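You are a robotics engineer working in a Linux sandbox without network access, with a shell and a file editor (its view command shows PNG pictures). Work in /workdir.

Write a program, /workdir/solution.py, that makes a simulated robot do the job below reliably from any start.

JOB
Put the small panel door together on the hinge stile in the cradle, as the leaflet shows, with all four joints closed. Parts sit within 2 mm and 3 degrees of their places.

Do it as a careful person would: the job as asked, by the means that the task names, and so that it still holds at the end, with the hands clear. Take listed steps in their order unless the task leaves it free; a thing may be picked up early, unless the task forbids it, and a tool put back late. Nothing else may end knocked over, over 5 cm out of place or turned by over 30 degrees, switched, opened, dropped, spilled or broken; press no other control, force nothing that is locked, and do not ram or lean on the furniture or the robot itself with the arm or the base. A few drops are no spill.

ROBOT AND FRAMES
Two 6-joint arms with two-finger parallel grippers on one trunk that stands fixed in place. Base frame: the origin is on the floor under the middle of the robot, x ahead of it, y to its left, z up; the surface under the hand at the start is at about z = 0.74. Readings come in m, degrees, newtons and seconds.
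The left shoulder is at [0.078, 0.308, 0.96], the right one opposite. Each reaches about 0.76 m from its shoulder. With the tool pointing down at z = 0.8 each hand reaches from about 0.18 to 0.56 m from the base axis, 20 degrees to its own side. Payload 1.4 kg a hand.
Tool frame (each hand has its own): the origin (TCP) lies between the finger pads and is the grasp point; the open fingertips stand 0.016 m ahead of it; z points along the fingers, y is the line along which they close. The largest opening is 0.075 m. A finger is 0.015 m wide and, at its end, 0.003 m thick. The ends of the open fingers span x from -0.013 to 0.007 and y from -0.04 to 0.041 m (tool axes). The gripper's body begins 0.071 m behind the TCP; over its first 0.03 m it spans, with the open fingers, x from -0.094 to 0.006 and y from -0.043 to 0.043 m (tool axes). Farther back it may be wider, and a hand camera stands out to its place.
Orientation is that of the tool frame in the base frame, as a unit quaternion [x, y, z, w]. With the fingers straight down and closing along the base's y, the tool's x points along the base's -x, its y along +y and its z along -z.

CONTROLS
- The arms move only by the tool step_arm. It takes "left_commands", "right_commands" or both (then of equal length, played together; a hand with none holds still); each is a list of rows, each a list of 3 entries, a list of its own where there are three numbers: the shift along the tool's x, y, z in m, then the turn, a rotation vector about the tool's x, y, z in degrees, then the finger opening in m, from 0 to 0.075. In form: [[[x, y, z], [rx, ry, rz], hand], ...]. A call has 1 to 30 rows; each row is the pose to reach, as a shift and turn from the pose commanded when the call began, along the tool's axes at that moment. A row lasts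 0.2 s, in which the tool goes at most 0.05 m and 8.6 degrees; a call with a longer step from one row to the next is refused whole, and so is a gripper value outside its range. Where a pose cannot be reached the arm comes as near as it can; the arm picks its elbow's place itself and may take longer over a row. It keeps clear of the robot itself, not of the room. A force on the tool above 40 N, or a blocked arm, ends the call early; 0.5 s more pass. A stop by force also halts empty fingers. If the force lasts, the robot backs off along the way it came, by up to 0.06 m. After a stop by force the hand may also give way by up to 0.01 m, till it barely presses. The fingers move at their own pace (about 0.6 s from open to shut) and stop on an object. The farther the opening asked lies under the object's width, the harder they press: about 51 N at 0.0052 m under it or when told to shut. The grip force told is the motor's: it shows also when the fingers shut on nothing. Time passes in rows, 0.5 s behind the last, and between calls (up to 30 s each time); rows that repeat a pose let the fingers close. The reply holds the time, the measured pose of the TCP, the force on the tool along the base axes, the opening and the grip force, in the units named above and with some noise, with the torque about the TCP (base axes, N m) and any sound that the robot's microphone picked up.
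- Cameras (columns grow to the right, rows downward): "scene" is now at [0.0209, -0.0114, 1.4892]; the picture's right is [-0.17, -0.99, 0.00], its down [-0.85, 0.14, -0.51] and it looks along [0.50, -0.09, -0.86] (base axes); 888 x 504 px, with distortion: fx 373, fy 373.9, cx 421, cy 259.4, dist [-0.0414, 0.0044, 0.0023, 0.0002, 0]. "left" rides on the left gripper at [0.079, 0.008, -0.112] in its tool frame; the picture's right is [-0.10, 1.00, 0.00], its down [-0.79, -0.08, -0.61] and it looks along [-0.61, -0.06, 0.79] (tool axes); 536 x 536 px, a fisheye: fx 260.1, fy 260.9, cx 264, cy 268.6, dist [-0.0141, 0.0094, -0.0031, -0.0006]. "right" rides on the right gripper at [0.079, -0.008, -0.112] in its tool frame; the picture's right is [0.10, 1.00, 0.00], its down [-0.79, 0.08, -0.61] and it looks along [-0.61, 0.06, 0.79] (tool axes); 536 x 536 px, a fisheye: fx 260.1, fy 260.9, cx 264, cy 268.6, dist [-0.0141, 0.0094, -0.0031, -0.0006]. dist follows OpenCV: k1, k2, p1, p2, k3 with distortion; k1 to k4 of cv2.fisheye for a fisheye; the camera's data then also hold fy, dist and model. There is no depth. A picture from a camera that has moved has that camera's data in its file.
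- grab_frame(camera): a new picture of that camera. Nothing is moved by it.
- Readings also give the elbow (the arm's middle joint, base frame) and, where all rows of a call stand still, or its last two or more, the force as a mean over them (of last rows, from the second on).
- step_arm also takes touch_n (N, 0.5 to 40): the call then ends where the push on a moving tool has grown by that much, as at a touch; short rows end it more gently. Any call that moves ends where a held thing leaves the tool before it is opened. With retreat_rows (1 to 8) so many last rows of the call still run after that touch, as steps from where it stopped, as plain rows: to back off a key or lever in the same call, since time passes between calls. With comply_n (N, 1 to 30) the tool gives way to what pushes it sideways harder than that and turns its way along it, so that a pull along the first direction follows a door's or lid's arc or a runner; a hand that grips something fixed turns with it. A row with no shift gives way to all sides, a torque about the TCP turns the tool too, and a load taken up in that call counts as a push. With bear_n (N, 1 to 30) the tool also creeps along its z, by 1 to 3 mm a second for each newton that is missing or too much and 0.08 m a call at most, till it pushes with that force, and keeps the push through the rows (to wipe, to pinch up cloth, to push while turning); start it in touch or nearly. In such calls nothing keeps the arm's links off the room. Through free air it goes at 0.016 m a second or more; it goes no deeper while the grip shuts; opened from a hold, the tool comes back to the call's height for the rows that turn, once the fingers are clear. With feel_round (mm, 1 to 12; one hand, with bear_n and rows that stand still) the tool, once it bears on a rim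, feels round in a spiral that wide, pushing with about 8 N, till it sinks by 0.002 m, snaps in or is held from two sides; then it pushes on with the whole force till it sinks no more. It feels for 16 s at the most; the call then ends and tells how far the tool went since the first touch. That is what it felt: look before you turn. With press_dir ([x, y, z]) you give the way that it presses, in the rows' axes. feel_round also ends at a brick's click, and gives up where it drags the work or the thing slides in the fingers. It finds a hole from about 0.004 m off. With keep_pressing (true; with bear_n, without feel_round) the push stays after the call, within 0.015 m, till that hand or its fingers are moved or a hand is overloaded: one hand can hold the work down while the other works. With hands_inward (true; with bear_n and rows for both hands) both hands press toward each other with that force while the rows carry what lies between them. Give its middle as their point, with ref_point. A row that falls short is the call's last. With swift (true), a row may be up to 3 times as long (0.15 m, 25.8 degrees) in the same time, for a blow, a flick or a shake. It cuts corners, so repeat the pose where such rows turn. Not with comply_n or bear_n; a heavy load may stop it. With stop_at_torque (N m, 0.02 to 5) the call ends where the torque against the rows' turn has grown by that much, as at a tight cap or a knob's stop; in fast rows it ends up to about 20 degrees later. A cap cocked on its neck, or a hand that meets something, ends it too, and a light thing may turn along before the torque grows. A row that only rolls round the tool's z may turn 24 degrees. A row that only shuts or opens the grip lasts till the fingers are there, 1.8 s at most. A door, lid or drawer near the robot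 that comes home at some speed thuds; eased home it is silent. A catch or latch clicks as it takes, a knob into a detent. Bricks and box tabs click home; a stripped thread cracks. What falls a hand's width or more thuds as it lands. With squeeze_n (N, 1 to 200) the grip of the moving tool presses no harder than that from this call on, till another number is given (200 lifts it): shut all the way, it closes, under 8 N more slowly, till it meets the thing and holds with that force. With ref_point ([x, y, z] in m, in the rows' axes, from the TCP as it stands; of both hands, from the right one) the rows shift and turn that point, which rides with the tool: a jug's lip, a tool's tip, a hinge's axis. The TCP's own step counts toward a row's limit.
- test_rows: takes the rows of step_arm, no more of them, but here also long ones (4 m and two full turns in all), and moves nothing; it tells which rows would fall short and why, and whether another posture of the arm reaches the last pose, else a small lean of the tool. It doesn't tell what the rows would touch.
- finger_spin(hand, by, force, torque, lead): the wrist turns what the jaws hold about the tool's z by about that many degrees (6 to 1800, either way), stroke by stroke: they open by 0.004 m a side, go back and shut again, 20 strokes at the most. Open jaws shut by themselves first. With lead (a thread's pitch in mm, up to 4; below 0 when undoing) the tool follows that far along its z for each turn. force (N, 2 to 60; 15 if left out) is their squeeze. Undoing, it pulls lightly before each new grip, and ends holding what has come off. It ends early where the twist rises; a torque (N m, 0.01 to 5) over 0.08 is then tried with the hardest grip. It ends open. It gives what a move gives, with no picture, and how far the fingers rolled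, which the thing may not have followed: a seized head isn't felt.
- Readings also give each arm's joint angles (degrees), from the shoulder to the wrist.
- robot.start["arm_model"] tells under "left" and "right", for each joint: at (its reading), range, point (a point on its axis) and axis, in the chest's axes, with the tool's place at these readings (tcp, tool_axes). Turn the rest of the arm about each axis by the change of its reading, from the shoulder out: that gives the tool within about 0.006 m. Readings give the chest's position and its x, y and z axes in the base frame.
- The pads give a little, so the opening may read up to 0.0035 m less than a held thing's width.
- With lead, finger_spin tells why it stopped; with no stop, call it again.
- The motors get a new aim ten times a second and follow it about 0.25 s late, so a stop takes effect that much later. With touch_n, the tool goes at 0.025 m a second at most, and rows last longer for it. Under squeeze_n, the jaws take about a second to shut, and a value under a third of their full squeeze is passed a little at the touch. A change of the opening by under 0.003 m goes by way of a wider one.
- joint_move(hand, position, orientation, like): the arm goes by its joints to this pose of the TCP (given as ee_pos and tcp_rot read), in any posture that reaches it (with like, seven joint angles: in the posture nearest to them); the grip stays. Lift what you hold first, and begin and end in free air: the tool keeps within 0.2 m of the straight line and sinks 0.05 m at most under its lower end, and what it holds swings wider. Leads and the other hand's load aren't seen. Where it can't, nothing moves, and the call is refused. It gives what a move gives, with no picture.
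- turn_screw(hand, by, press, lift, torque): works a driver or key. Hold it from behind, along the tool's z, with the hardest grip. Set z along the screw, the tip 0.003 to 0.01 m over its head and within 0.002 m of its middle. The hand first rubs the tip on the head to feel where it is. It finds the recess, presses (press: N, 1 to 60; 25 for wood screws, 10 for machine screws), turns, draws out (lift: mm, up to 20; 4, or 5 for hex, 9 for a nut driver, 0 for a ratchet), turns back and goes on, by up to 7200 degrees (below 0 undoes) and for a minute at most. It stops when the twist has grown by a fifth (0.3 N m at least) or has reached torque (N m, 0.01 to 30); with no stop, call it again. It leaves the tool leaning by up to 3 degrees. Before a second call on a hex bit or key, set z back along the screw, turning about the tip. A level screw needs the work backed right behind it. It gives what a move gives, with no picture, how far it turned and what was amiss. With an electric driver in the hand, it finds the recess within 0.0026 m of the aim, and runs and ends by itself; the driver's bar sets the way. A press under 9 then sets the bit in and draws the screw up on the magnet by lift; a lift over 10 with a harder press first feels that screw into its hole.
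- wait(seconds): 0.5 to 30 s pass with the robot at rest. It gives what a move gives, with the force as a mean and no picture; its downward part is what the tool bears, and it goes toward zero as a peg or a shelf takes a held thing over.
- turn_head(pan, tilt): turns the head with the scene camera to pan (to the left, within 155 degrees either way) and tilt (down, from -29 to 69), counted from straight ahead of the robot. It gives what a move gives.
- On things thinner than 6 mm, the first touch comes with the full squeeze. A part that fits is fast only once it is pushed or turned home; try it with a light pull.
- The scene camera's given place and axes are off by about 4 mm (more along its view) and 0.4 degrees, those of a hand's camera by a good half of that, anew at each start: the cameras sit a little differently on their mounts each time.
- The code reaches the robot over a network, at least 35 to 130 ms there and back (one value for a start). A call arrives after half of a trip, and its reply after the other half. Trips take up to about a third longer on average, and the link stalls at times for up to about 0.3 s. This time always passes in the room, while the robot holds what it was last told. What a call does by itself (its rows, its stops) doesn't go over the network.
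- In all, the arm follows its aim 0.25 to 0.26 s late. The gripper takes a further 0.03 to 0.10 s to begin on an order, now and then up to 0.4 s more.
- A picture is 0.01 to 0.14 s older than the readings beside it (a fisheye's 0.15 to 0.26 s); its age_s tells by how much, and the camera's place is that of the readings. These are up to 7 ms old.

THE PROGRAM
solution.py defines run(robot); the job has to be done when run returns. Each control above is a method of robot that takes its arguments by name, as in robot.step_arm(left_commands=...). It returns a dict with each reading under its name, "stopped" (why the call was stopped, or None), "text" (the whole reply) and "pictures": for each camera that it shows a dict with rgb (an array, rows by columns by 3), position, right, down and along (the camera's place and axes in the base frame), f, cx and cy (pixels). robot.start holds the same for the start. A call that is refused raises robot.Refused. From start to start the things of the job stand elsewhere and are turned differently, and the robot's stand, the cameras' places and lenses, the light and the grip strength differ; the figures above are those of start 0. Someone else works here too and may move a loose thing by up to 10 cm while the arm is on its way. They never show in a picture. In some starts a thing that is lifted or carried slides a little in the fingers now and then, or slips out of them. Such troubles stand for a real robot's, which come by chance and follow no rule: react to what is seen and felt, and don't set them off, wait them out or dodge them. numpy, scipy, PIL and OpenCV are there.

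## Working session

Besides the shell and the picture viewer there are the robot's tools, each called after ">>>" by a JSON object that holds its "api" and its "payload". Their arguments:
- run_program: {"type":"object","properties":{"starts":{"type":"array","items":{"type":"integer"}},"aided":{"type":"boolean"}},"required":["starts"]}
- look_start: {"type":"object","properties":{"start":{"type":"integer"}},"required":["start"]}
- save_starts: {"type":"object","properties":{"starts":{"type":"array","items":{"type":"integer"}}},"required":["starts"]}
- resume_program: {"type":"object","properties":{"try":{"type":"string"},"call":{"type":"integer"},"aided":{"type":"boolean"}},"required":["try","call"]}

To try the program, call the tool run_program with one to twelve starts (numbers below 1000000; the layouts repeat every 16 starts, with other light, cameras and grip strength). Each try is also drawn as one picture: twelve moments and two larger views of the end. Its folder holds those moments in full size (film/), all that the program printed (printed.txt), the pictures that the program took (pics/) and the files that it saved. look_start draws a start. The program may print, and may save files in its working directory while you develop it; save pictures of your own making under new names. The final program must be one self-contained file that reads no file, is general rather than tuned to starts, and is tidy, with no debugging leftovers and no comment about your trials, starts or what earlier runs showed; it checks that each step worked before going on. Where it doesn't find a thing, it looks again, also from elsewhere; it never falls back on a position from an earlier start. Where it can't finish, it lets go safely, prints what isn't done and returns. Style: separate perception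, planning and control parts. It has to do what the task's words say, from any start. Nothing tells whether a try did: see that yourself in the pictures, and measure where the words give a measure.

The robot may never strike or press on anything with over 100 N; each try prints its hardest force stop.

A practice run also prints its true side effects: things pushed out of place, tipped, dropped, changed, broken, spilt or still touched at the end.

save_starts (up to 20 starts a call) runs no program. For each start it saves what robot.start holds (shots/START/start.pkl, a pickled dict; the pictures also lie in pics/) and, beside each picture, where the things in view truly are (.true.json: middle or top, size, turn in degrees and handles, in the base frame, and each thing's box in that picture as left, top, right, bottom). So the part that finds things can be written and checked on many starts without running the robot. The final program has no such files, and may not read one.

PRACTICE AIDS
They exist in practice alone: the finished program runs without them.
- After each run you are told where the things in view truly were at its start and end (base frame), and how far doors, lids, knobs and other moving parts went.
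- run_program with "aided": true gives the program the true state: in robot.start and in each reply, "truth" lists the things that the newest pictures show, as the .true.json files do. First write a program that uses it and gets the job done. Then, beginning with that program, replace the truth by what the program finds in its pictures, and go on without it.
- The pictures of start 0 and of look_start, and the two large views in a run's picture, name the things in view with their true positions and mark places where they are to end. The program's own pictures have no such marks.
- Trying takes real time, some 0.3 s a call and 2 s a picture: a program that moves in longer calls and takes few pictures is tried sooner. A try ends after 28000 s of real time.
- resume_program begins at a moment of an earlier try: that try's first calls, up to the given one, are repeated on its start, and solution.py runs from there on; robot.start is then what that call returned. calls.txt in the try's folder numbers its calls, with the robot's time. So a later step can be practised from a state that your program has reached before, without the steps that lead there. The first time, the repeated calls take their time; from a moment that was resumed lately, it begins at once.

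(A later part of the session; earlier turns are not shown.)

```bash
cd /workdir/dev; cat p4_vision.py p5_calib.py
```

```text
# ======================================================================================================
# Perception: pictures, and fitting shapes to them
# ======================================================================================================

def smooth_step(x, lo, hi):
    return np.clip((x - lo) / (hi - lo), 0, 1)


def sample(image, pixels):
    """Bilinear values of an image at an array of pixel positions."""
    flat = pixels.reshape(-1, 2).astype(np.float32)
    padded = np.zeros((-(-max(len(flat), 1) // 1024) * 1024, 2), np.float32)
    padded[:len(flat)] = flat
    values = cv2.remap(image, padded.reshape(-1, 1024, 2), None, cv2.INTER_LINEAR, borderMode=cv2.BORDER_REPLICATE)
    return values.reshape(len(padded), -1)[:len(flat)].reshape(pixels.shape[:-1] + image.shape[2:])


class View:
    """One picture with its camera model, its estimated pose T and maps of what each pixel may show."""

    def __init__(self, picture, table_tint=None):
        self.lens = picture
        along = unit(picture['along'])
        right = unit(picture['right'] - along * (along @ picture['right']))
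        self.read = pose(np.column_stack([right, np.cross(along, right), along]), picture['position'])
        self.T = self.read.copy()
        rgb = picture['rgb'].astype(np.float32)
        self.size = np.array(rgb.shape[1::-1])
        self.free = np.zeros(rgb.shape[:2], np.float32)
        self.free[3:-3, 3:-3] = 1
        if picture['model'] == 'fisheye':
            self.free *= ndimage.binary_erosion(ndimage.binary_fill_holes(cv2.medianBlur(picture['rgb'], 5).max(-1) > 7), iterations=5)
        self.colour = rgb @ np.array([[.33, 1, .5], [.34, -1, .5], [.33, 0, -1]], np.float32)
        soft = np.log(cv2.GaussianBlur(rgb, (0, 0), 0.7) + 3)
        tint = np.dstack([soft[..., 0] - soft[..., 1], soft[..., 2] - soft[..., 1], soft[..., 1]])
        self.tint = self._table_tint(tint) if table_tint is None else table_tint
        self.redness, blueness, light = np.moveaxis(tint - self.tint.astype(np.float32), -1, 0)
        ratio = -blueness / np.maximum(self.redness, 0.05)
        self.table = 1 - smooth_step(self.redness, 0.05, 0.11)
        red = smooth_step(self.redness, 0.28, 0.4) * (1 - smooth_step(ratio, 0.24, 0.36)) * (1 - smooth_step(light, 0.0, 0.3))
        wood = smooth_step(self.redness, 0.12, 0.22) * smooth_step(-blueness, 0.02, 0.08) * (1 - red)
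        glare = smooth_step(rgb[..., 0], 246, 253) * smooth_step(rgb[..., 1] - rgb[..., 2], 10, 25)
        self.table *= 1 - glare
        white = (1 - self.table) * (1 - red) * (1 - wood) * smooth_step(light, -0.6, -0.25)
        self.light = light
        self.maps = np.dstack([np.maximum(wood, glare), red, white]).astype(np.float32)

    def _table_tint(self, tint):
        """The colour of the green bench top, against which all other colours are judged."""
        usable = tint[(self.free > 0) & (tint[..., 2] > np.log(45))]
        green = usable[:, 0] + 0.5 * usable[:, 1]
        return np.median(usable[green < np.percentile(green, 4) + 0.03], axis=0)

    def image_of(self, points):
        """Pixels of points given in the camera's own frame."""
        lens, k = self.lens, self.lens['dist']
        x, y, z = np.moveaxis(points, -1, 0)
        if lens['model'] == 'fisheye':
            r = np.hypot(x, y) + 1e-12
            t = np.minimum(np.arctan2(r, z), 1.6)
            s = t * (1 + t * t * (k[0] + t * t * (k[1] + t * t * (k[2] + t * t * k[3])))) / r
            u, v = x * s, y * s
        else:
            z = np.maximum(z, np.hypot(x, y) / 2.2 + 1e-9)
            x, y = x / z, y / z
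            r2 = x * x + y * y
            s = 1 + r2 * (k[0] + r2 * (k[1] + r2 * k[4]))
            u, v = x * s + 2 * k[2] * x * y + k[3] * (r2 + 2 * x * x), y * s + k[2] * (r2 + 2 * y * y) + 2 * k[3] * x * y
        return np.stack([lens['f'] * u + lens['cx'], lens['fy'] * v + lens['cy']], -1)

    def project(self, points):
        return self.image_of((points - self.T[:3, 3]) @ self.T[:3, :3])

    def rays(self, pixels):
        """Unit directions in the base frame through the pixels."""
        lens = self.lens
        K = np.array([[lens['f'], 0, lens['cx']], [0, lens['fy'], lens['cy']], [0, 0, 1.0]])
        undistort = cv2.fisheye.undistortPoints if lens['model'] == 'fisheye' else cv2.undistortPoints
        flat = undistort(np.asarray(pixels, float).reshape(-1, 1, 2), K, np.asarray(lens['dist'], float))[:, 0]
        d = np.column_stack([flat, np.ones(len(flat))])
        return d / np.linalg.norm(d, axis=1, keepdims=True) @ self.T[:3, :3].T

    def on_plane(self, pixels, z):
        d = self.rays(pixels)
        return self.T[:3, 3] + d * ((z - self.T[2, 3]) / np.minimum(d[:, 2], -1e-3))[:, None]

    def paint(self, outlines, margin=0):
        """A mask of the convex outlines, which are given as pixels."""
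        mask = np.zeros(self.free.shape, np.uint8)
        for pixels in outlines:
            cv2.fillConvexPoly(mask, cv2.convexHull(np.round(pixels * 16).astype(np.int32)), 1, shift=4)
        return cv2.dilate(mask, cv2.getStructuringElement(cv2.MORPH_ELLIPSE, (2 * margin + 1,) * 2))

    def cover(self, outlines, margin):
        """Marks the convex outlines, given as pixels, as hidden."""
        self.free *= 1 - self.paint(outlines, margin)

    def unhidden(self, points, bodies):
        seen = np.ones(len(points), bool)
        for body in bodies:
            back = inv(body.T)
            seen[seen] = ~body.shape.hides(apply(back, self.T[:3, 3]), apply(back, points[seen]))
        return seen


class Edges:
    """The edge points of one body that a view should show, and what is to be expected across each."""

    def __init__(self, view, body, bodies, spacing=4.0, masked=True):
        self.view, self.body = view, body
        shape, R, eye = body.shape, body.T[:3, :3], view.T[:3, 3]
        points = apply(body.T, shape.points)
        sight = eye - points
        sight /= np.linalg.norm(sight, axis=1, keepdims=True)
        n1, n2 = shape.n1 @ R.T, shape.n2 @ R.T
        f1, f2 = (n1 * sight).sum(1), (n2 * sight).sum(1)
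        pixels = view.project(points)
        tangent = view.project(points + 1.5 * MM * shape.along @ R.T) - pixels
        pitch = np.linalg.norm(tangent, axis=1) + 1e-6
        stride = 2 ** np.round(np.log2(np.maximum(spacing / pitch, 1))).astype(int)
        keep = (shape.order % stride == 0) & (pitch > 0.25) & np.where(shape.convex, np.maximum(f1, f2), np.minimum(f1, f2)).clip(0).astype(bool)
        if masked:
            keep &= sample(view.free, pixels) > 0.99
        keep[keep] = view.unhidden((points + 0.15 * MM * (n1 + n2))[keep], bodies)
        self.index = np.flatnonzero(keep)
        self.local, self.pixels, self.material = shape.points[keep], pixels[keep], shape.material[keep]
        self.tangent = tangent[keep] / pitch[keep, None]
        self.normal = self.tangent[:, ::-1] * [1, -1]
        points, n1, n2, convex = points[keep], n1[keep], n2[keep], shape.convex[keep]

        def across(direction):
            return np.sign(((view.project(points + 0.1 * MM * direction) - self.pixels) * self.normal).sum(1))

        self.dark = across(shape.dark[keep] @ R.T) * shape.dark[keep].any(1)
        outline = ~convex | (np.minimum(f1, f2)[keep] <= 0.03)
        self.outward = across(np.where(convex[:, None], n1 + n2, -n1)) * outline * (self.dark == 0)
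        self.grazing = np.minimum(np.abs(f1), np.abs(f2))[keep]

    def __len__(self):
        return len(self.local)

    def measure(self, reach):
        """Finds, within reach pixels across each edge point, the strongest steps of colour."""
        view = self.view
        offsets = np.arange(-reach - 2, reach + 2.01, 0.5)
        across = self.pixels[:, None] + offsets[:, None] * self.normal[:, None]
        strip = across[:, :, None] + np.array([-1.4, 0, 1.4])[:, None] * self.tangent[:, None, None]
        colour = sample(view.colour, strip).mean(2)
        step = colour[:, 3:-1] - colour[:, 1:-3] + 0.6 * (colour[:, 4:] - colour[:, :-4])
        size = np.sqrt((step ** 2) @ np.array([1, 2.5, 1.5], np.float32))
        peak = (size[:, 1:-1] > size[:, :-2]) & (size[:, 1:-1] >= size[:, 2:])
        bend = np.minimum(size[:, :-2] - 2 * size[:, 1:-1] + size[:, 2:], -1e-6)
        place = offsets[3:-3] + 0.25 * np.clip((size[:, :-2] - size[:, 2:]) / bend, -1, 1)
        contrast = size[:, 1:-1] / (colour[:, 3:-3, 0] + 30)
        strength = contrast ** 2 / (contrast ** 2 + 0.2 ** 2)
        kind = np.take_along_axis(sample(view.maps, across), self.material[:, None, None], 2)[..., 0]
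        leaving = (kind[:, :-6] - kind[:, 6:]) * self.outward[:, None]
        inner = np.where(self.outward[:, None] > 0, kind[:, :-6], kind[:, 6:])
        factor = np.where(self.outward[:, None] != 0, np.clip(0.15 + 0.35 * inner + 0.5 * leaving, 0.02, 1),
                          0.1 + 0.4 * np.minimum(kind[:, :-6], kind[:, 6:]))
        darker = -step[:, 1:-1, 0] * self.dark[:, None]
        factor = np.where(self.dark[:, None] != 0, np.where(darker > 0, 0.9, 0.02), factor)
        self.strength = strength * factor * peak * (sample(view.free, across[:, 3:-3]) > 0.99)
        best = np.argsort(-self.strength, axis=1)[:, :4]
        self.strength, self.place = np.take_along_axis(self.strength, best, 1), np.take_along_axis(place, best, 1)

    def residuals(self, width):
        """Distance to the likeliest step across each point, and how far it can be trusted."""
        points = apply(self.body.T, self.local)
        gap = self.place - ((self.view.project(points) - self.pixels) * self.normal).sum(1)[:, None]
        weight = self.strength * np.exp(-0.5 * (gap / width) ** 2)
        best = weight.argmax(1)[:, None]
        return points, np.take_along_axis(gap, best, 1)[:, 0], np.take_along_axis(weight, best, 1)[:, 0]

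    def gradient(self, points):
        """Pixels across the edge per metre that a point moves along the base axes."""
        here = self.view.project(points)
        return np.stack([((self.view.project(points + 1e-5 * e) - here) * self.normal).sum(1) for e in np.eye(3)], 1) / 1e-5

    def support(self):
        """Mean agreement of the outline and the slot rims with the picture, from 0 to 1."""
        telling = (self.outward != 0) | (self.dark != 0)
        return float(self.residuals(0.8)[2][telling].mean()) if telling.any() else 0.0


class Fit:
    """Adjusts the poses of bodies and views together until the bodies' edges match the pictures."""

    def __init__(self, views, bodies, others=()):
        self.views, self.bodies, self.all = list(views), list(bodies), list(bodies) + list(others)
        self.nodes, self.priors, self.edges = [], [], []

    def loosen(self, node, cov, T=None, base=None):
        """Lets a pose vary about T, which is given in the frame of base if there is one."""
        if node not in self.nodes:
            self.nodes.append(node)
        if T is None:
            T = node.T.copy() if base is None else inv(base.T) @ node.T
        self.priors.append((node, base, T, np.linalg.inv(cov)))
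        return self

    def _columns(self, node):
        start = 6 * self.nodes.index(node)
        return slice(start, start + 6)

    def _step(self, width):
        n = 6 * len(self.nodes)
        H, g = np.zeros((n, n)), np.zeros(n)
        for edges in self.edges:
            points, gap, weight = edges.residuals(width)
            slope = edges.gradient(points)
            J = np.zeros((len(points), n))
            for node, sign in ((edges.body, 1), (edges.view, -1)):
                if node in self.nodes:
                    J[:, self._columns(node)] = sign * np.hstack([slope, np.cross(points - node.T[:3, 3], slope)])
            weighted = J.T * weight / max(width, 0.8) ** 2
            H += weighted @ J
            g += weighted @ gap
        self.seen = H.copy()
        self.strain = 0.0
        for node, base, T, information in self.priors:
            error = difference(T if base is None else base.T @ T, node.T)
            J = np.zeros((6, n))
            J[:, self._columns(node)] = np.eye(6)
            if base in self.nodes:
                lever = skew(node.T[:3, 3] - base.T[:3, 3])
                J[:, self._columns(base)] = -np.block([[np.eye(3), -lever], [np.zeros((3, 3)), np.eye(3)]])
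            H += J.T @ information @ J
            g += J.T @ information @ error
            self.strain += error @ information @ error
        self.cov = np.linalg.inv(H)
        for node, d in zip(self.nodes, (self.cov @ g).reshape(-1, 6)):
            node.T = nudged(node.T, d)

    def solve(self, widths=(3, 2, 1.2, 0.8)):
        for width in widths:
            self.edges = [e for v in self.views for b in self.bodies if len(e := Edges(v, b, self.all))]
            for edges in self.edges:
                edges.measure(np.ceil(2.5 * width))
            for _ in range(4):
                self._step(width)
        return self

    def support(self, body=None, view=None):
        """Agreement with the pictures, from 0 to 1, and the number of edge points it rests on."""
        chosen = [e for e in self.edges if body in (None, e.body) and view in (None, e.view)]
        counts = [np.count_nonzero((e.outward != 0) | (e.dark != 0)) for e in chosen]
        return sum(e.support() * n for e, n in zip(chosen, counts)) / max(sum(counts), 1), sum(counts)

    def covariance(self, node):
        return self.cov[self._columns(node), self._columns(node)]


def search(node, cov, views, bodies, others=(), keep=3, seed=0):
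    """Coarse poses for one view or one body, drawn from cov, at which the bodies' colours match the pictures best."""
    random, origin = np.random.default_rng(seed), node.T[:3, 3]
    root, sets = np.linalg.cholesky(cov), []
    for view, body in itertools.product(views, bodies):
        edges = Edges(view, body, [*bodies, *others], spacing=7.0, masked=False)
        rim = edges.outward != 0
        if rim.any():
            sets.append((view, apply(body.T, edges.local[rim]), (edges.normal * edges.outward[:, None])[rim], edges.material[rim]))
    if not sets:
        return [node.T.copy()]
    blurred = {}

    def score(draws, blur):
        d = draws @ root.T
        R = Rotation.from_rotvec(d[:, 3:]).as_matrix()
        total = -0.15 * (draws ** 2).sum(1)
        for view, points, outward, material in sets:
            if node is view:
                moved = np.einsum('kpi,kij->kpj', points - origin - d[:, None, :3], R) + origin
            else:
                moved = np.einsum('pj,kij->kpi', points - origin, R) + origin + d[:, None, :3]
            pixels = view.project(moved)
            if (view, blur) not in blurred:
                blurred[view, blur] = cv2.GaussianBlur((view.maps - 0.4) * view.free[..., None], (0, 0), blur)
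            inner, outer = (np.take_along_axis(sample(blurred[view, blur], pixels + s * blur * outward), material[None, :, None], 2)[..., 0]
                            for s in (-1.2, 1.2))
            total = total + (inner - 0.8 * outer).sum(1)
        return total

    draws = np.vstack([np.zeros(6), random.normal(size=(900, 6)) * random.uniform(0.4, 1.3, (900, 1))])
    for blur, scale, survivors in ((5.0, 0.35, 16), (3.0, 0.2, 12), (3.0, 0.1, 10), (1.6, 0.06, 10), (1.6, 0.03, 10)):
        best = draws[np.argsort(-score(draws, blur))[:survivors]]
        draws = np.vstack([best, np.repeat(best, 25, 0) + scale * random.normal(size=(25 * survivors, 6))])
    found = []
    for draw in draws[np.argsort(-score(draws, 1.6))[:60]]:
        if len(found) < keep and all(np.linalg.norm(draw - other) > 0.3 for other in found):
            found.append(draw)
    return [nudged(node.T, root @ draw) for draw in found]


# ======================================================================================================
# Perception: where the hands truly are
# ======================================================================================================

class Calibration:
    """Kalman estimate of how an arm differs from its readings: its base, its joints' zeros and sag, its camera's seat."""

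    SIGMA = np.concatenate([np.full(3, 9 * MM), np.full(2, 0.9 * DEG), np.array([1, 1.2, 1.2, 2.5, 2.2, 2.2]) * DEG,
                            np.array([.5, .5, .5, .5, .4, .4]) * DEG, np.full(3, 1.6 * MM), np.full(3, 0.25 * DEG)])
    PLAY = np.array([0.3, 0.15, 0.15, 0.3, 0.35, 0.35]) * DEG

    def __init__(self, side):
        self.side, self.P, self.postures = side, np.diag(self.SIGMA ** 2), []
        self.local = np.eye(4)
        self._set(np.zeros(len(self.SIGMA)))

    def _set(self, x):
        self.x = x
        foot = np.array([.06, .3 * SIDES[self.side], .9])
        self.base = self.local @ shifted(turned(np.eye(4), [x[3], x[4], 0], foot), x[:3])
        self.mount = nudged(camera_mount(self.side), x[17:23])

    def bend(self, q):
        """True joint angles less those read."""
        pitch, swing = q[..., 1:4].sum(-1), q[..., 4] - np.pi / 2
        reach = np.sin(pitch) * (1 + np.cos(swing)) / 2
        load = np.stack([np.sin(q[..., 1]), np.sin(q[..., 1] + q[..., 2] - FOREARM_SET), reach, np.tanh(6 * reach),
                         np.tanh(4 * np.sin(swing) * np.cos(pitch)), np.tanh(4 * np.sin(pitch) * np.sin(q[..., 5]))], -1)
        return self.x[5:11] + (load * self.x[11:17]) @ np.eye(6)[[1, 2, 3, 3, 4, 5]]

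    def tool(self, q):
        return self.base @ forward(self.side, q + self.bend(q))

    def camera(self, q):
        return self.tool(q) @ self.mount

    def joints(self, T):
        """Readings at which the tool truly has the pose, or each of a stack of poses."""
        q = joints(self.side, inv(self.base) @ T)
        return q - self.bend(q - self.bend(q))

    def _sensitivity(self, q):
        x, here, columns = self.x, self.camera(q), []
        for step in np.eye(len(x)) * 1e-5:
            self._set(x + step)
            columns.append(difference(self.camera(q), here) / 1e-5)
        self._set(x)
        return np.array(columns).T

    def doubt(self, q):
        """Covariance of the camera's predicted pose."""
        H, J = self._sensitivity(q), jacobian(self.side, q, self.camera(q)[:3, 3])
        return H @ self.P @ H.T + (J * self.PLAY ** 2) @ J.T + spread(1.0, 0.12)

    def correct(self, q=None, T=None):
        """Makes the camera's pose at q come out as T, for moves near q; with no arguments, undoes that."""
        self.local = np.eye(4) if q is None else T @ inv(self.camera(q)) @ self.local
        self._set(self.x)

    def learn(self, q, T, cov):
        """Takes in a camera pose that was fitted with doubt(q) as its prior, once for each posture."""
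        self.correct()
        if all(np.abs(q - seen).max() > 8 * DEG for seen in self.postures):
            self.postures.append(q)
            prior = self.doubt(q)
            gain = self.P @ self._sensitivity(q).T @ np.linalg.inv(prior)
            self._set(self.x + gain @ difference(T, self.camera(q)))
            self.P = self.P - gain @ (prior - cov) @ gain.T
        self.correct(q, T)
```

```bash
cd /workdir/dev; cat p6_survey.py p6z_sight.py
```

```text
# ======================================================================================================
# Perception: finding things on the bench
# ======================================================================================================

def find_bench(view):
    """Corners of the green bench top."""
    green = ndimage.binary_opening((view.table * view.free > 0.5) & (view.light > -1.1), iterations=3)
    labels, count = ndimage.label(green)
    if not count:
        raise Trouble('the bench is not in view')
    areas = np.bincount(labels.ravel())[1:]
    pixels = np.argwhere(np.isin(labels, 1 + np.flatnonzero(areas > 0.06 * areas.max())))[::3, ::-1]
    points = view.on_plane(pixels, TABLE_Z)
    points = points[np.hypot(points[:, 0], points[:, 1]) < 1.3]
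    return points[cv2.convexHull(points[:, :2].astype(np.float32), returnPoints=False)[:, 0]]


def inside_bench(bench, points):
    """How far inside the bench's rim each of the points lies."""
    sides = (np.roll(bench, -1, 0) - bench)[:, :2]
    inward = sides[:, ::-1] * [-1, 1] / np.linalg.norm(sides, axis=1, keepdims=True)
    return (points[..., :2] @ inward.T - (bench[:, :2] * inward).sum(1)).min(-1)


class Clues:
    """For each pixel and material of a view, how much it speaks for or against a thing not yet known."""

    def __init__(self, view, known, bench):
        self.view = view
        claimed = np.zeros(view.maps.shape, np.float32)
        for body in known:
            outlines = [view.project(apply(body.T, wire(corners))) for corners in body.shape.corners]
            for material, pixels in zip(body.shape.materials, outlines):
                claimed[..., material] = np.maximum(claimed[..., material], view.paint([pixels], 1))
            if body.shape is LEAFLET_STAND:
                claimed[..., WOOD] = np.maximum(claimed[..., WOOD], 0.6 * view.paint(outlines))
        grid = np.stack(np.meshgrid(*[np.arange(1, n, 3) for n in view.size]), -1)
        over_bench = inside_bench(bench, view.on_plane(grid, TABLE_Z)).reshape(grid.shape[:2]) > 0.003
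        over_bench = cv2.resize(over_bench.astype(np.float32), tuple(view.size), interpolation=cv2.INTER_NEAREST)
        against = (1 - view.maps) * ((0.4 + 1.1 * view.table) * (1 - claimed.max(-1)))[..., None]
        self.gain = ((view.maps * (1 - claimed) * over_bench[..., None] - against) * view.free[..., None]).astype(np.float32)

    def rate(self, shape, poses):
        """Share of the shape's skin that would account for unexplained pixels, for each of a stack of poses."""
        points = place(poses, shape.skin)
        sight = self.view.T[:3, 3] - points
        facing = (sight * (shape.skin_normal @ np.swapaxes(poses[:, :3, :3], 1, 2))).sum(-1) / np.linalg.norm(sight, axis=-1)
        gain = np.take_along_axis(sample(self.gain, self.view.project(points)), shape.skin_material[None, :, None], 2)[..., 0]
        return 3 * (gain * np.maximum(facing, 0)).mean(1)


def overlap(shape, poses, bodies):
    """How deep the shape would stick in the bench or the bodies, for each of a stack of poses."""
    points = place(poses, np.vstack([shape.skin[:120], *shape.corners]))
    depth = (TABLE_Z - points[..., 2]).max(1)
    for body in bodies:
        inside = -body.shape.distance(apply(inv(body.T), points.reshape(-1, 3))).reshape(len(poses), -1)
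        depth = np.maximum(depth, inside.max(1))
    return np.maximum(depth, 0)


def spun(poses, yaw, shift):
    """Each of a stack of poses turned about the vertical through its origin, and shifted."""
    moved = poses.copy()
    moved[:, :3, :3] = Rotation.from_rotvec(np.outer(yaw, UP)).as_matrix() @ poses[:, :3, :3]
    moved[:, :3, 3] += shift
    return moved


def rough_poses(clues, shape, known, near=None, keep=8):
    """Resting poses at which a shape would account for most of what the views leave unexplained."""
    random, first, count = np.random.default_rng(0), clues[0], 1500 * (2 + len(STANCES[shape]))
    seeds = np.argwhere(first.gain[..., np.unique(shape.materials)].max(-1) > 0.3)[:, ::-1]
    if near is not None and len(seeds):
        seeds = seeds[np.linalg.norm(first.view.on_plane(seeds, near[0][2]) - near[0], axis=1) < near[1]]
    if not len(seeds):
        return []
    kinds = random.integers(len(STANCES[shape]), size=count)
    poses = np.array(STANCES[shape])[kinds]
    spots = first.view.on_plane(random.choice(seeds, count), poses[:, 2, 3])
    poses = spun(poses, random.uniform(0, 2 * np.pi, count), spots * [1, 1, 0])
    aside = np.einsum('kij,kj->ki', poses[:, :3, :3], random.choice(shape.skin, count)) * [0.8, 0.8, 0]
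    poses[::3, :3, 3] += aside[::3]

    def rate(stack):
        return np.concatenate([np.mean([c.rate(shape, stack[i:i + 1000]) for c in clues], 0) for i in range(0, len(stack), 1000)])

    def distinct(poses, scores, kinds, limit):
        chosen, ends = [], place(poses, np.diag(shape.bounds[1]))
        for i in np.argsort(-scores)[:600]:
            middle, axes = poses[chosen, :3, 3] - poses[i, :3, 3], ends[chosen] - ends[i]
            if not ((kinds[chosen] == kinds[i]) & (np.linalg.norm(middle, axis=1) < 0.012) & (np.linalg.norm(axes, axis=2).max(1, initial=0) < 0.03)).any():
                chosen.append(i)
        return chosen[:limit]

    chosen = distinct(poses, rate(poses), kinds, 60)
    poses, kinds = poses[chosen], kinds[chosen]
    for scale in (1, 1, 0.5, 0.5, 0.25, 0.12):
        steps = random.normal(size=(len(poses), 16, 3)) * scale * (np.arange(16) > 0)[:, None]
        trials = spun(np.repeat(poses, 16, 0), 8 * DEG * steps[..., 2].ravel(), (steps * [0.008, 0.008, 0]).reshape(-1, 3))
        scores = rate(trials).reshape(-1, 16)
        poses, scores = trials.reshape(-1, 16, 4, 4)[np.arange(len(poses)), scores.argmax(1)], scores.max(1)
    scores -= 15 * np.maximum(overlap(shape, poses, known) - 3 * MM, 0)
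    return list(poses[distinct(poses, scores, kinds, keep)])


def lies_square(T, shape):
    return np.abs(T[2, :3]).max() > 0.998 and abs((shape.corners @ T[2, :3]).min() + T[2, 3] - TABLE_Z) < 2 * MM


def find(name, shape, views, known, bench, near=None, least=0.6):
    """The body of that shape which best accounts for what the known ones leave unexplained, or None."""
    clues, best = [Clues(view, known, bench) for view in views], (least, None)
    for T in rough_poses(clues, shape, known, near):
        body, square = Body(name, shape, T), lies_square(T, shape) or shape is LEAFLET
        fit = Fit(views, [body], known).loosen(body, spread([5, 5, 0.5], [0.5, 0.5, 4]) if square else spread([8, 8, 6], [8, 8, 5])).solve()
        body.cov = fit.covariance(body) + (spread([2, 2, 0.3], [0.3, 0.3, 0.5]) if square else spread(3, 3))
        share = np.mean([c.rate(shape, body.T[None])[0] for c in clues])
        score = share + fit.support()[0] + 0.08 * square - 15 * max(overlap(shape, body.T[None], known)[0] - 3 * MM, 0)
        body.dbg = (share, *fit.support(), score)  #D
        if score > best[0]:
            best = score, body
    return best[1]


def groove_marks(view, rail, bodies):
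    """For the rail's +x and -x face: how striped it looks, and how much that counts."""
    marks, across = [], np.linspace(-7.5, 7.5, 13) * MM
    for s in (1, -1):
        points = apply(rail.T, [[(s * 22.6 * MM, y, z) for y in across] for z in np.linspace(-46, 46, 16) * MM])
        pixels = view.project(points)
        seen = (view.unhidden(points.reshape(-1, 3), bodies).reshape(points.shape[:2]) & (sample(view.free, pixels) > 0.99)).all(1)
        along = unit(pixels[-1, 6] - pixels[0, 6])
        span = np.abs((pixels[:, -1] - pixels[:, 0]) @ (along[::-1] * [1, -1]))
        seen &= span > 3
        if seen.sum() < 4:
            marks.append((0.0, 0.0))
            continue
        profile = np.median(np.log(sample(view.colour, pixels[seen])[..., 0] + 5), 0)
        lips = np.interp(np.arange(13), [1.5, 10.5], [profile[1:3].mean(), profile[10:12].mean()])
        marks.append(((lips - profile)[4:9].max(), seen.mean() * min(span[seen].mean() / 10, 1) ** 2))
    return np.array(marks)


class Sight:
    """Keeps the poses of the things on the bench, of the hands and of what they hold up to date."""

    def __init__(self, robot, arms):
        self.robot, self.arms = robot, arms
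        self.bodies, self.bench, self.scene, self.tints = [], None, None, {}

    def named(self, name):
        return next((body for body in self.bodies if body.name == name), None)

    def besides(self, *excluded):
        return [body for body in self.bodies if body not in excluded]

    def take(self, camera):
        """A new view in which the arms are masked."""
        view = View(self.robot.grab_frame(camera=camera)['pictures'][camera], self.tints.get(camera))
        self.tints[camera], view.arm = view.tint, self.arms.get(camera)
        if view.arm:
            view.q = joints(camera, view.read @ inv(camera_mount(camera)))
            view.T = view.arm.calibration.camera(view.q)
            view.cover([view.image_of(apply(inv(camera_mount(camera)), wire(piece))) for piece in hand_outline(view.arm.width)], 3)
        return view

    def mask_arms(self, view):
        shell = Rotation.random(40, random_state=0).apply(EX)
        for arm in self.arms.values():
            if arm is not view.arm:
                centres, radii = (np.concatenate(v) for v in zip(arm.links(), (apply(arm.tool, CAMERA_BALLS[:, :3]), CAMERA_BALLS[:, 3])))
                pieces = [apply(arm.tool, wire(piece)) for piece in hand_outline(arm.width)] + list(centres[:, None] + radii[:, None, None] * shell)
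                ahead = [(piece - view.T[:3, 3]) @ view.T[:3, 2] > 0.01 for piece in pieces]
                view.cover([view.project(piece[keep]) for piece, keep in zip(pieces, ahead) if keep.sum() > 3], 4)
        return view

    def loads(self):
        return [arm.held for arm in self.arms.values() if arm.load]

    def overview(self):
        self.scene = self.mask_arms(self.take('scene'))
        if self.bench is None:
            self.bench = find_bench(self.scene)
        return self.scene

    def discover(self, name, shape, views, near=None):
        """Searches the views for a thing and, if it is there, adds it to what is known."""
        body = find(name, shape, views, self.bodies + self.loads(), self.bench, near)
        if body:
            self.bodies.append(body)
        return body

    def _landmarks(self, *excluded):
        return [body for body in self.besides(*excluded) if body.shape is not LEAFLET_STAND]

    @staticmethod
    def _best_start(node, cov, views, bodies, others, T):
        """Moves the node to the one of its own and the searched poses from which a fit ends best."""
        best = None
        for start in [node.T, *search(node, cov, views, bodies, others, keep=2)]:
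            node.T = start
            fit = Fit(views, bodies, others).loosen(node, cov, T).solve((3, 2, 1.2))
            support, count = fit.support()
            if best is None or support * count - 0.3 * fit.strain > best[0]:
                best = support * count - 0.3 * fit.strain, node.T
        node.T = best[1]

    def look(self, arms, unsure=()):
        """Takes a picture with each of the arms' cameras and fits everything in them. Returns the fit."""
        views, priors = [self.take(arm.side) for arm in arms], {}
        for view in views:
            calibration = view.arm.calibration
            local = calibration.local
            priors[view] = calibration.doubt(view.q), inv(local) @ view.T
            self.mask_arms(view)
            self._best_start(view, priors[view][0], [view], self._landmarks(*unsure), [*unsure, *self.loads()], priors[view][1])
        held = {view: view.arm.load.at(view.T @ inv(view.arm.calibration.mount) @ view.arm.load.T) for view in views if view.arm.load}
        things = self._landmarks() + list(held.values())
        others = [body for body in self.bodies if body not in things] + [arm.held for arm in self.arms.values() if arm.load and arm not in arms]
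        before = {body: body.T for body in things}
        for view, body in held.items():
            body.cov = np.kron(np.eye(2), view.arm.tool[:3, :3]) @ body.cov @ np.kron(np.eye(2), view.arm.tool[:3, :3].T)
        for body in things:
            if body in unsure or body in held.values() and np.trace(body.cov[:3, :3]) > (3 * MM) ** 2:
                self._best_start(body, body.cov, views, [body], [b for b in things + others if b is not body], body.T)
        fit = Fit(views, things, others)
        for view in views:
            fit.loosen(view, *priors[view])
        for body in self._landmarks(self.named('cradle')):
            fit.loosen(body, body.cov, before[body])
        for view, body in held.items():
            fit.loosen(body, body.cov, inv(view.arm.calibration.mount) @ view.arm.load.T, view)
        fit.solve((2, 1.2, 0.8))
        for body in self._landmarks(self.named('cradle')):
            if fit.support(body)[0] > 0.3:
                body.cov = fit.covariance(body) + spread(0.7, 0.3)
            else:
                body.T = before[body]
        for view in views:
            view.arm.calibration.learn(view.q, view.T, fit.covariance(view))
        for view, body in held.items():
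            view.arm.load.T = view.arm.calibration.mount @ inv(view.T) @ body.T
            view.arm.load.cov = spread(1.2, 0.8)
            view.arm.load.support = fit.support(body)
        for body in self.bodies:
            if body.shape is RAIL:
                body.marks += [groove_marks(view, body, things) for view in views]
        self.fits = [*getattr(self, 'fits', [])[-3:], fit]  #D
        note('look', [a.side[0] for a in arms], [f'{difference(v.T, priors[v][1]) / ([MM] * 3 + [DEG] * 3)}' for v in views], ' '.join(f'{b.name[:1] + b.name[-1]}:{fit.support(b)[0]:.2f}/{fit.support(b)[1]}' for b in things if fit.support(b)[1]))  #D
        snap(fit)  #D
        return fit
```

```bash
cd /workdir/dev; cat p7_plan.py p8_control.py
```

```text
# ======================================================================================================
# Planning: clearance and paths
# ======================================================================================================

def part_balls(shape):
    """Balls along the rim of each of a part's flat blocks."""
    centres, radii = [], []
    for lo, hi in shape.blocks:
        r = (hi[1] - lo[1]) / 2
        xs, zs = (np.linspace(lo[k] + r, hi[k] - r, 2 + int((hi[k] - lo[k] - 2 * r) / (18 * MM))) for k in (0, 2))
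        rim = [(x, 0, z) for x, z in itertools.product(xs, zs) if x in xs[[0, -1]] or z in zs[[0, -1]]]
        centres += rim
        radii += [r] * len(rim)
    return np.array(centres), np.array(radii)


def gaps(centres, radii, other_centres, other_radii):
    """Least gap between each of a stack of ball sets and one other set."""
    squared = (centres ** 2).sum(-1)[..., None] + (other_centres ** 2).sum(-1) - 2 * centres @ other_centres.T
    return (np.sqrt(np.maximum(squared, 0)) - radii[:, None] - other_radii).min((-1, -2))


class Space:
    """The room that one arm has, with a given finger opening and load, among bodies and the other arm."""

    TIP_LEEWAY = 6 * MM
    TRUNK = (Body('post', Shape([box(45, 45, (0, 1600))]), np.eye(4)), Body('deck', Shape([box((-200, 130), 420, (800, 900))]), np.eye(4)))

    def __init__(self, calibration, bodies, width, load=None, other=None):
        self.calibration, self.bodies, self.other = calibration, list(bodies), other
        self.centres, self.radii = hand_balls(width)
        self.tips = np.flatnonzero((self.centres[:, 2] > 0))
        if load is not None:
            centres, radii = part_balls(load.shape)
            self.centres, self.radii = np.vstack([self.centres, apply(load.T, centres)]), np.concatenate([self.radii, radii])

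    def balls(self, q):
        calibration = self.calibration
        links, radii = arm_balls(calibration.side, q + calibration.bend(q))
        centres = np.concatenate([place(calibration.tool(q), self.centres), apply(calibration.base, links)], 1)
        return centres, np.concatenate([self.radii, radii])

    def clearance(self, q):
        """Least gap to anything for each of a stack of postures."""
        if len(q) > 400:
            return np.concatenate([self.clearance(q[i:i + 400]) for i in range(0, len(q), 400)])
        centres, radii = self.balls(q)
        height = centres[..., 2] - TABLE_Z - radii
        height[:, self.tips] += self.TIP_LEEWAY
        gap = height.min(1)
        own = len(self.radii)
        gap = np.minimum(gap, (np.linalg.norm(centres[:, :own] - centres[:, own, None], axis=-1) - radii[:own] - radii[own]).min(1))
        for body in self.bodies + list(self.TRUNK):
            count = own if body in self.TRUNK else len(radii)
            local = apply(inv(body.T), centres[:, :count].reshape(-1, 3))
            gap = np.minimum(gap, (body.shape.distance(local).reshape(len(q), count) - radii[:count]).min(1))
        return gap if self.other is None else np.minimum(gap, gaps(centres, radii, *self.other) - 5 * MM)

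    def rate(self, poses):
        """Joint angles, joint slack in degrees and clearance for each of a stack of tool poses."""
        q = self.calibration.joints(poses)
        room, gap = slack(q), np.full(len(q), -1.0)
        if (room > 0).any():
            gap[room > 0] = self.clearance(q[room > 0])
        return q, room, gap

    def path(self, start, goal, margin):
        """Postures to pass on a clear way; close to its ends the way may be as tight as they are."""
        ends = np.array([start, goal])
        tight, spots = self.clearance(ends) - 2 * MM, self.calibration.tool(ends)
        weights = np.array([1, 1, 0.7, 0.5, 0.4, 0.25])

        def clear(a, b):
            q = np.linspace(a, b, 2 + int(np.abs((b - a) * weights).sum() / (2.5 * DEG)))
            tools = self.calibration.tool(q)
            away = np.linalg.norm(tools[:, None, :3] - spots[:, :3], axis=-2) @ [0.05, 0.05, 0.05, 1]
            return (self.clearance(q) >= np.minimum(margin, (tight + 0.25 * away).min(1))).all()

        if clear(start, goal):
            return [goal]
        random, trees = np.random.default_rng(1), [[(start, None)], [(goal, None)]]
        for attempt in range(1500):
            grown, met = trees[attempt % 2], trees[1 - attempt % 2]
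            if attempt % 6 < 4:
                T = self.calibration.tool(grown[random.integers(len(grown))][0])
                aim = self.calibration.joints(nudged(T, random.normal([-.04, 0, .07, 0, 0, 0], [.06, .06, .06, .25, .25, .25])))
            else:
                aim = random.uniform(np.array([-60, -30, 50, -70, 20, -110]) * DEG, np.array([70, 50, 160, 80, 160, 110]) * DEG)
            if slack(aim) < 3:
                continue
            near = min(grown, key=lambda node: np.linalg.norm((node[0] - aim) * weights))
            aim = near[0] + (aim - near[0]) * min(1, 30 * DEG / np.linalg.norm((aim - near[0]) * weights))
            if not clear(near[0], aim):
                continue
            grown.append((aim, near))
            far = min(met, key=lambda node: np.linalg.norm((node[0] - aim) * weights))
            if clear(aim, far[0]):
                way = self._trace(grown[-1])[::-1] + self._trace(far)
                return self._shorten(way[::-1] if attempt % 2 else way, clear)
        raise Trouble(f'no clear way for the {self.calibration.side} arm')

    @staticmethod
    def _trace(node):
        way = []
        while node is not None:
            way.append(node[0])
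            node = node[1]
        return way

    @staticmethod
    def _shorten(way, clear):
        kept, i = [], 0
        while i < len(way) - 1:
            i = next(j for j in range(len(way) - 1, i, -1) if j == i + 1 or clear(way[i], way[j]))
            kept.append(way[i])
        return kept


def viewpoint(space, current, targets, hiders, merit, margin, distance=(0.13, 0.3)):
    """A posture from which the hand's camera sees the target points; merit rates a stack of camera positions."""
    calibration, random = space.calibration, np.random.default_rng(2)
    count, middle = 6000, targets.mean(0)
    sight = random.normal(size=(count, 3))
    sight[:, 2] = -np.abs(sight[:, 2]) + 0.1
    sight /= np.linalg.norm(sight, axis=1, keepdims=True)
    eyes = middle - sight * random.uniform(distance[0], distance[1] + 0.15, (count, 1))
    down = np.cross(sight, np.cross(UP + 0.8 * EX + 0.7 * random.normal(size=(count, 3)), sight))
    down /= np.linalg.norm(down, axis=1, keepdims=True)
    askew = Rotation.from_rotvec(random.uniform([-0.65, -0.35, 0], [-0.25, 0.35, 0], (count, 3))).as_matrix()
    cameras = np.tile(np.eye(4), (count, 1, 1))
    cameras[:, :3, :3], cameras[:, :3, 3] = np.stack([np.cross(down, sight), down, sight], -1) @ askew, eyes
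    q, room, gap = space.rate(cameras @ inv(calibration.mount))
    local = (targets - eyes[:, None]) @ cameras[:, :3, :3]
    local /= np.linalg.norm(local, axis=-1, keepdims=True)
    framed = (local[..., 2] > np.cos(53 * DEG)) & (local[..., 1] < -0.14 + 0.35 * np.maximum(np.abs(local[..., 0]) - 0.35, 0))
    score = (merit(eyes) + 4 * framed.mean(1) + 0.03 * np.minimum(room, 15) - 0.25 * np.abs(q - current).sum(1) / np.pi
             - 8 * np.maximum(np.linalg.norm(eyes - middle, axis=1) - distance[1], 0))
    order = [i for i in np.argsort(-np.nan_to_num(score, nan=-99)) if room[i] > 5 and gap[i] > margin][:40]
    if not order:
        raise Trouble(f'no place to look from for the {calibration.side} arm')

    def hidden(i):
        return np.any([b.shape.hides(apply(inv(b.T), eyes[i]), apply(inv(b.T), targets)) for b in hiders], 0).mean() if hiders else 0

    return q[max(order, key=lambda i: score[i] - 4 * hidden(i))]


# ======================================================================================================
# Planning: how to hold a part
# ======================================================================================================

class Grip:
    """One way to hold a part: the tool's pose in the part's frame and the width between the fingers."""

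    def __init__(self, T, width, opening=OPEN):
        self.T, self.width, self.opening = T, width, opening


class Grips:
    """All ways to hold a shape by two opposite faces, with a measure of how firm each is."""

    PAD = np.array([(x, 0, z) for x in (-6, 0, 5) for z in (14, 10, 6, 2, -2, -6)]) * MM

    def __init__(self, shape):
        half, poses, widths, firmness = shape.blocks[0, 1], [], [], []
        for axis in np.flatnonzero(half < 0.03):
            a, b = (axis + 1) % 3, (axis + 2) % 3
            ticks = [np.linspace(-1, 1, 7 if half[k] < 0.06 else 13) * (half[k] - (8 if half[k] > 0.02 else 4) * MM) for k in (a, b)]
            e = np.eye(3)
            stack = np.array([frame(u * e[a] + v * e[b], np.cos(turn) * e[a] + np.sin(turn) * e[b], flip * e[axis])
                              for u, v, turn, flip in itertools.product(*ticks, np.arange(0, 360, 10) * DEG, (1, -1))]) @ pose(None, -8 * MM * UP)
            covered = (np.abs(place(stack, self.PAD)) < half).all(-1).mean(1)
            centres, radii = hand_balls(OPEN)
            solid = centres[:, 2] < -0.07
            room = (shape.distance(place(stack, centres[solid]).reshape(-1, 3)).reshape(len(stack), -1) - radii[solid]).min(1)
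            keep = (covered > 0.45) & (room > 12 * MM)
            poses.append(stack[keep])
            widths.append(np.full(keep.sum(), 2 * half[axis]))
            firmness.append(covered[keep] - 4 * np.linalg.norm(stack[keep, :3, 3], axis=1))
        self.poses, self.widths, self.firmness = map(np.concatenate, (poses, widths, firmness))


def backed(poses, distance):
    """Tool poses drawn back along their own z."""
    return poses @ pose(None, -distance * UP)


def raised(poses, height):
    return pose(None, height * UP) @ poses


def ease(calibration, bodies, grips, T, rise, chosen=None):
    """How easily the arm takes a part from the pose T, or leaves it there, with each grip: merit and opening."""
    count = len(grips.poses)
    merit, opening = np.full(count, -np.inf), np.zeros(count)
    index = np.arange(count) if chosen is None else np.flatnonzero(chosen)
    tools = T @ grips.poses[index]
    stations = np.stack([tools, raised(tools, rise), backed(tools, 0.025), backed(tools, 0.05)], 1)
    q = calibration.joints(stations.reshape(-1, 4, 4)).reshape(-1, 4, 6)
    room = slack(q).min(1)
    camera = place(tools, CAMERA_BALLS[-1:, :3])[:, 0, 2] - CAMERA_BALLS[-1, 3]
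    possible = (room > 1.5) & (camera > TABLE_Z) & (tools[:, 2, 3] + 15 * MM * tools[:, 2, 2] > TABLE_Z)
    for width, spare in itertools.product(np.unique(grips.widths), (14 * MM, 9 * MM, 5.5 * MM)):
        rows = np.flatnonzero(possible & (grips.widths[index] == width) & (merit[index] < 2.5))
        if len(rows):
            gap = Space(calibration, bodies, width + 2 * spare).clearance(q[rows].reshape(-1, 6)).reshape(-1, 4).min(1)
            value = np.where(gap > 2 * MM, np.sqrt(np.minimum(room[rows] / 12, 1)) + 2 * np.sqrt(np.clip(np.minimum(gap, spare) / (11 * MM), 0, 1)), -np.inf)
            better = value > merit[index[rows]]
            merit[index[rows[better]]], opening[index[rows[better]]] = value[better], width + 2 * spare
    return merit, opening


def in_sight(tools, mount, points):
    """For each of a stack of tool poses, the share of the points that its camera sees past the fingers."""
    cameras = tools @ mount
    local = (points - cameras[:, None, :3, 3]) @ cameras[:, :3, :3]
    local /= np.linalg.norm(local, axis=-1, keepdims=True)
    return ((local[..., 2] > np.cos(54 * DEG)) & (local[..., 1] < -0.12 + 0.6 * np.maximum(np.abs(local[..., 0]) - 0.2, 0))).mean(1)


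class Fitting:
    """How a part goes into the door: its goal poses, the feet that lead the way, and their heights on the way down."""

    HEIGHTS = {RAIL: [(28, 28), (17, 17), (9, 9), (0, 0)],
               PANEL: [(146, 146), (132, 132), (123, 127), (112, 120), (108, 110), (60, 60), (13, 13), (0, 0)],
               STILE: [(30, 30), (27, 32), (17, 25), (17, 17), (9, 9), (0, 0)]}

    def __init__(self, shape, cradle, end=0):
        self.shape, self.cradle, self.heights = shape, cradle, np.array(self.HEIGHTS[shape]) * MM
        if shape is RAIL:
            self.home = cradle @ pose(rot(UP * np.pi * (end > 0)), [end * 0.1175, 0, 0.055])
            feet, flips = [(end * 0.1175, 0, -0.022)] * 2, [EX]
        elif shape is PANEL:
            self.home = cradle @ pose(None, 0.055 * UP)
            feet, flips = [(-0.1, 0, -0.007), (0.1, 0, -0.007)], [EX, EY, UP]
        else:
            self.home = cradle @ pose(None, 0.1325 * UP)
            feet, flips = [(-0.1175, 0, 0.11), (0.1175, 0, 0.11)], [UP]
        self.feet = apply(cradle, feet)
        self.goals = [self.home] + [self.home @ pose(rot(axis * np.pi)) for axis in flips]

    def nearest(self, T):
        return min(self.goals, key=lambda goal: apart(goal, T)[1])

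    def offsets(self, T):
        """Where each foot of a part at T is from its place, along the cradle's axes."""
        return (apply(T @ inv(self.nearest(T)), self.feet) - self.feet) @ self.cradle[:3, :3]

    def pose(self, goal, offsets):
        """The part's pose at which its feet have these offsets."""
        moves, span = np.asarray(offsets) @ self.cradle[:3, :3].T, self.feet[1] - self.feet[0]
        turn = np.cross(span, moves[1] - moves[0]) / max(span @ span, 1e-6)
        return shifted(turned(goal, turn, self.feet.mean(0)), moves.mean(0))


class Planner:
    """Chooses arm, grip and intermediate steps that bring a part from where it is to its place in the door."""

    RISE = 0.04

    def __init__(self, calibrations, bench):
        self.calibrations, self.bench = calibrations, bench
        self.grips = {shape: Grips(shape) for shape in (RAIL, PANEL, STILE)}

    def _grip(self, shape, i, opening):
        grips = self.grips[shape]
        return Grip(grips.poses[i], grips.widths[i], opening[i])

    def takes(self, part, bodies, T=None):
        """For each arm, the merit of and the opening for taking the part with each grip."""
        grips, found = self.grips[part.shape], {}
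        for side, calibration in self.calibrations.items():
            merit, opening = ease(calibration, bodies, grips, part.T if T is None else T, self.RISE)
            found[side] = merit + grips.firmness, opening
        return found

    def fits(self, fittings, bodies):
        """For each arm and each goal of the fittings, the merit of fitting the part with each grip."""
        found = []
        for fitting, (side, calibration) in itertools.product(fittings, self.calibrations.items()):
            grips = self.grips[fitting.shape]
            for goal in fitting.goals:
                merit, opening = ease(calibration, bodies, grips, goal, fitting.heights[0].max() + 0.01)
                merit += in_sight(goal @ grips.poses, calibration.mount, np.linspace(*fitting.feet, 3) + 0.01 * UP)
                found.append((side, fitting, goal, merit, opening))
        return found

    def direct(self, part, takes, fits):
        """The best way to take the part and fit it with the same grip, as its merit and its steps."""
        best = -np.inf, None
        for side, fitting, goal, merit, release in fits:
            total = merit + takes[side][0]
            i = total.argmax()
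            if total[i] > best[0]:
                best = total[i], [('take', side, self._grip(part.shape, i, takes[side][1])), ('fit', side, fitting, goal, release[i])]
        return best


# ======================================================================================================
# Control: moving the arms
# ======================================================================================================

class Arm:
    """Drives one arm by its joint angles and keeps track of what it was told and what it holds."""

    TREMOR = np.array([0.42, 1.1, -0.9, 0.65, 0.55, 0.55]) * DEG

    def __init__(self, robot, side):
        self.robot, self.side, self.calibration = robot, side, Calibration(side)
        self.grip, self.load, self.bias = OPEN, None, np.zeros(6)
        self._note(robot.start)
        self.aim = self.q

    def _note(self, reply):
        T = pose(Rotation.from_quat(reply[self.side + '_tcp_rot']).as_matrix(), reply[self.side + '_ee_pos'])
        q = joints(self.side, T)
        read = np.delete(reply[self.side + '_joint angles'], 2) * DEG
        self.q = q if np.abs(q - read).max() < 0.5 * DEG else read
        self.width, self.force = reply[self.side + '_grip_width'], np.array(reply[self.side + '_ft_force'])

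    @property
    def tool(self):
        return self.calibration.tool(self.q)

    @property
    def margin(self):
        """The room to keep from things on the way, which shrinks as the arm is calibrated."""
        return 0.02 + 0.035 / (1 + len(self.calibration.postures)) ** 2

    @property
    def held(self):
        return self.load.at(self.tool @ self.load.T)

    def links(self):
        centres, radii = arm_balls(self.side, (self.q + self.calibration.bend(self.q))[None])
        return apply(self.calibration.base, centres[0]), radii

    def synchronise(self):
        """Commands the present pose outright, so that later steps count from a known one."""
        self.aim = np.clip(self.q, Q_LOW + DEG, Q_HIGH - DEG)
        T = forward(self.side, self.aim)
        try:
            self._note(self.robot.joint_move(hand=self.side, position=T[:3, 3].tolist(),
                                             orientation=Rotation.from_matrix(T[:3, :3]).as_quat().tolist()))
        except self.robot.Refused:
            pass

    def play(self, postures, pace=1.0, **options):
        """Passes through the postures, one row each unless a step is too long for that. Says why it stopped, if it did."""
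        rows, last = [], self.aim
        for q in postures:
            q = np.clip(q, Q_LOW + 0.3 * DEG, Q_HIGH - 0.3 * DEG)
            q[2] = max(q[2], FOREARM_SET + 4 * DEG)
            for count in itertools.count(1):
                steps = np.linspace(last, q, count + 1)
                tools = forward(self.side, steps)
                moves = np.array([apart(a, b) for a, b in zip(tools, tools[1:])])
                if (moves.max(0) <= pace * np.array([0.04, 8 * DEG])).all() and np.abs(q - last).max() / count < 12 * DEG:
                    break
            rows += list(steps[1:])
            last = q
        for first in range(0, len(rows), 30):
            back, batch = inv(forward(self.side, self.aim)), rows[first:first + 30]
            commands = [[D[:3, 3].tolist(), (rotvec(D) / DEG).tolist(), self.grip] for D in back @ forward(self.side, batch)]
            reply = self.robot.step_arm(**{self.side + '_commands': commands}, **options)
            self._note(reply)
            self.aim = batch[-1]
            if reply['stopped']:
                self.aim = self.q
                return reply['stopped']
        return None

    def tremble(self, way, fading=10, lead=0):
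        """Follows the readings in way with a tremor, which frees the joints of their friction and then fades."""
        rows = np.array(list(way) + [way[-1]] * (fading + 1)) + self.bias + lead
        size = np.concatenate([np.full(len(way), 0.9), np.linspace(1, 0.35, fading), [0]])
        return self.play(rows + np.outer(size * (-1) ** (np.arange(len(rows)) // 2), self.TREMOR))

    def settle(self, way, tolerance=1.2 * MM, tries=2):
        """Follows the readings in way through free air and comes to rest at the last, learning the joints' sag."""
        for _ in range(tries):
            stopped = self.tremble(way)
            error = way[-1] - self.q
            shift, turn = apart(forward(self.side, way[-1]), forward(self.side, self.q))
            note('  settle', error / DEG * 10, f'{shift / MM:.1f}mm {turn / DEG:.2f}', 'bias', self.bias / DEG * 10)  #D
            if stopped or np.abs(error).max() > 2.5 * DEG:
                raise Trouble(f'the {self.side} arm is held back')
            self.bias = np.clip(self.bias + np.where(np.abs(error) > 0.3 * DEG, 0.8, 0.5) * error, -4 * DEG, 4 * DEG)
            if shift + 0.08 * turn < tolerance:
                break
            way = way[-1:]

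    def line(self, T, step=6 * MM):
        """Readings along the straight way from the present true pose to T."""
        start = self.tool
        shift, turn = apart(T, start)
        count = max(1, int(np.ceil(max(shift / step, turn / (step / 0.15)))))
        q = self.calibration.joints(np.array([blend(start, T, (i + 1) / count) for i in range(count)]))
        if not (slack(q) > -2).all():
            raise Trouble(f'the {self.side} arm cannot reach')
        return list(q)

    def glide(self, T, **options):
        """Goes straight through free air to the true pose T."""
        self.settle(self.line(T), **options)

    def effort(self, force, point, torque=(0, 0, 0)):
        """The lead of the command over the joints at which the tool exerts a force at a point, and a torque."""
        return jacobian(self.side, self.q, point).T @ np.concatenate([force, torque]) / STIFFNESS

        self.grip = float(np.clip(opening, 0, OPEN))
        return self.play([self.aim] * 3)
```

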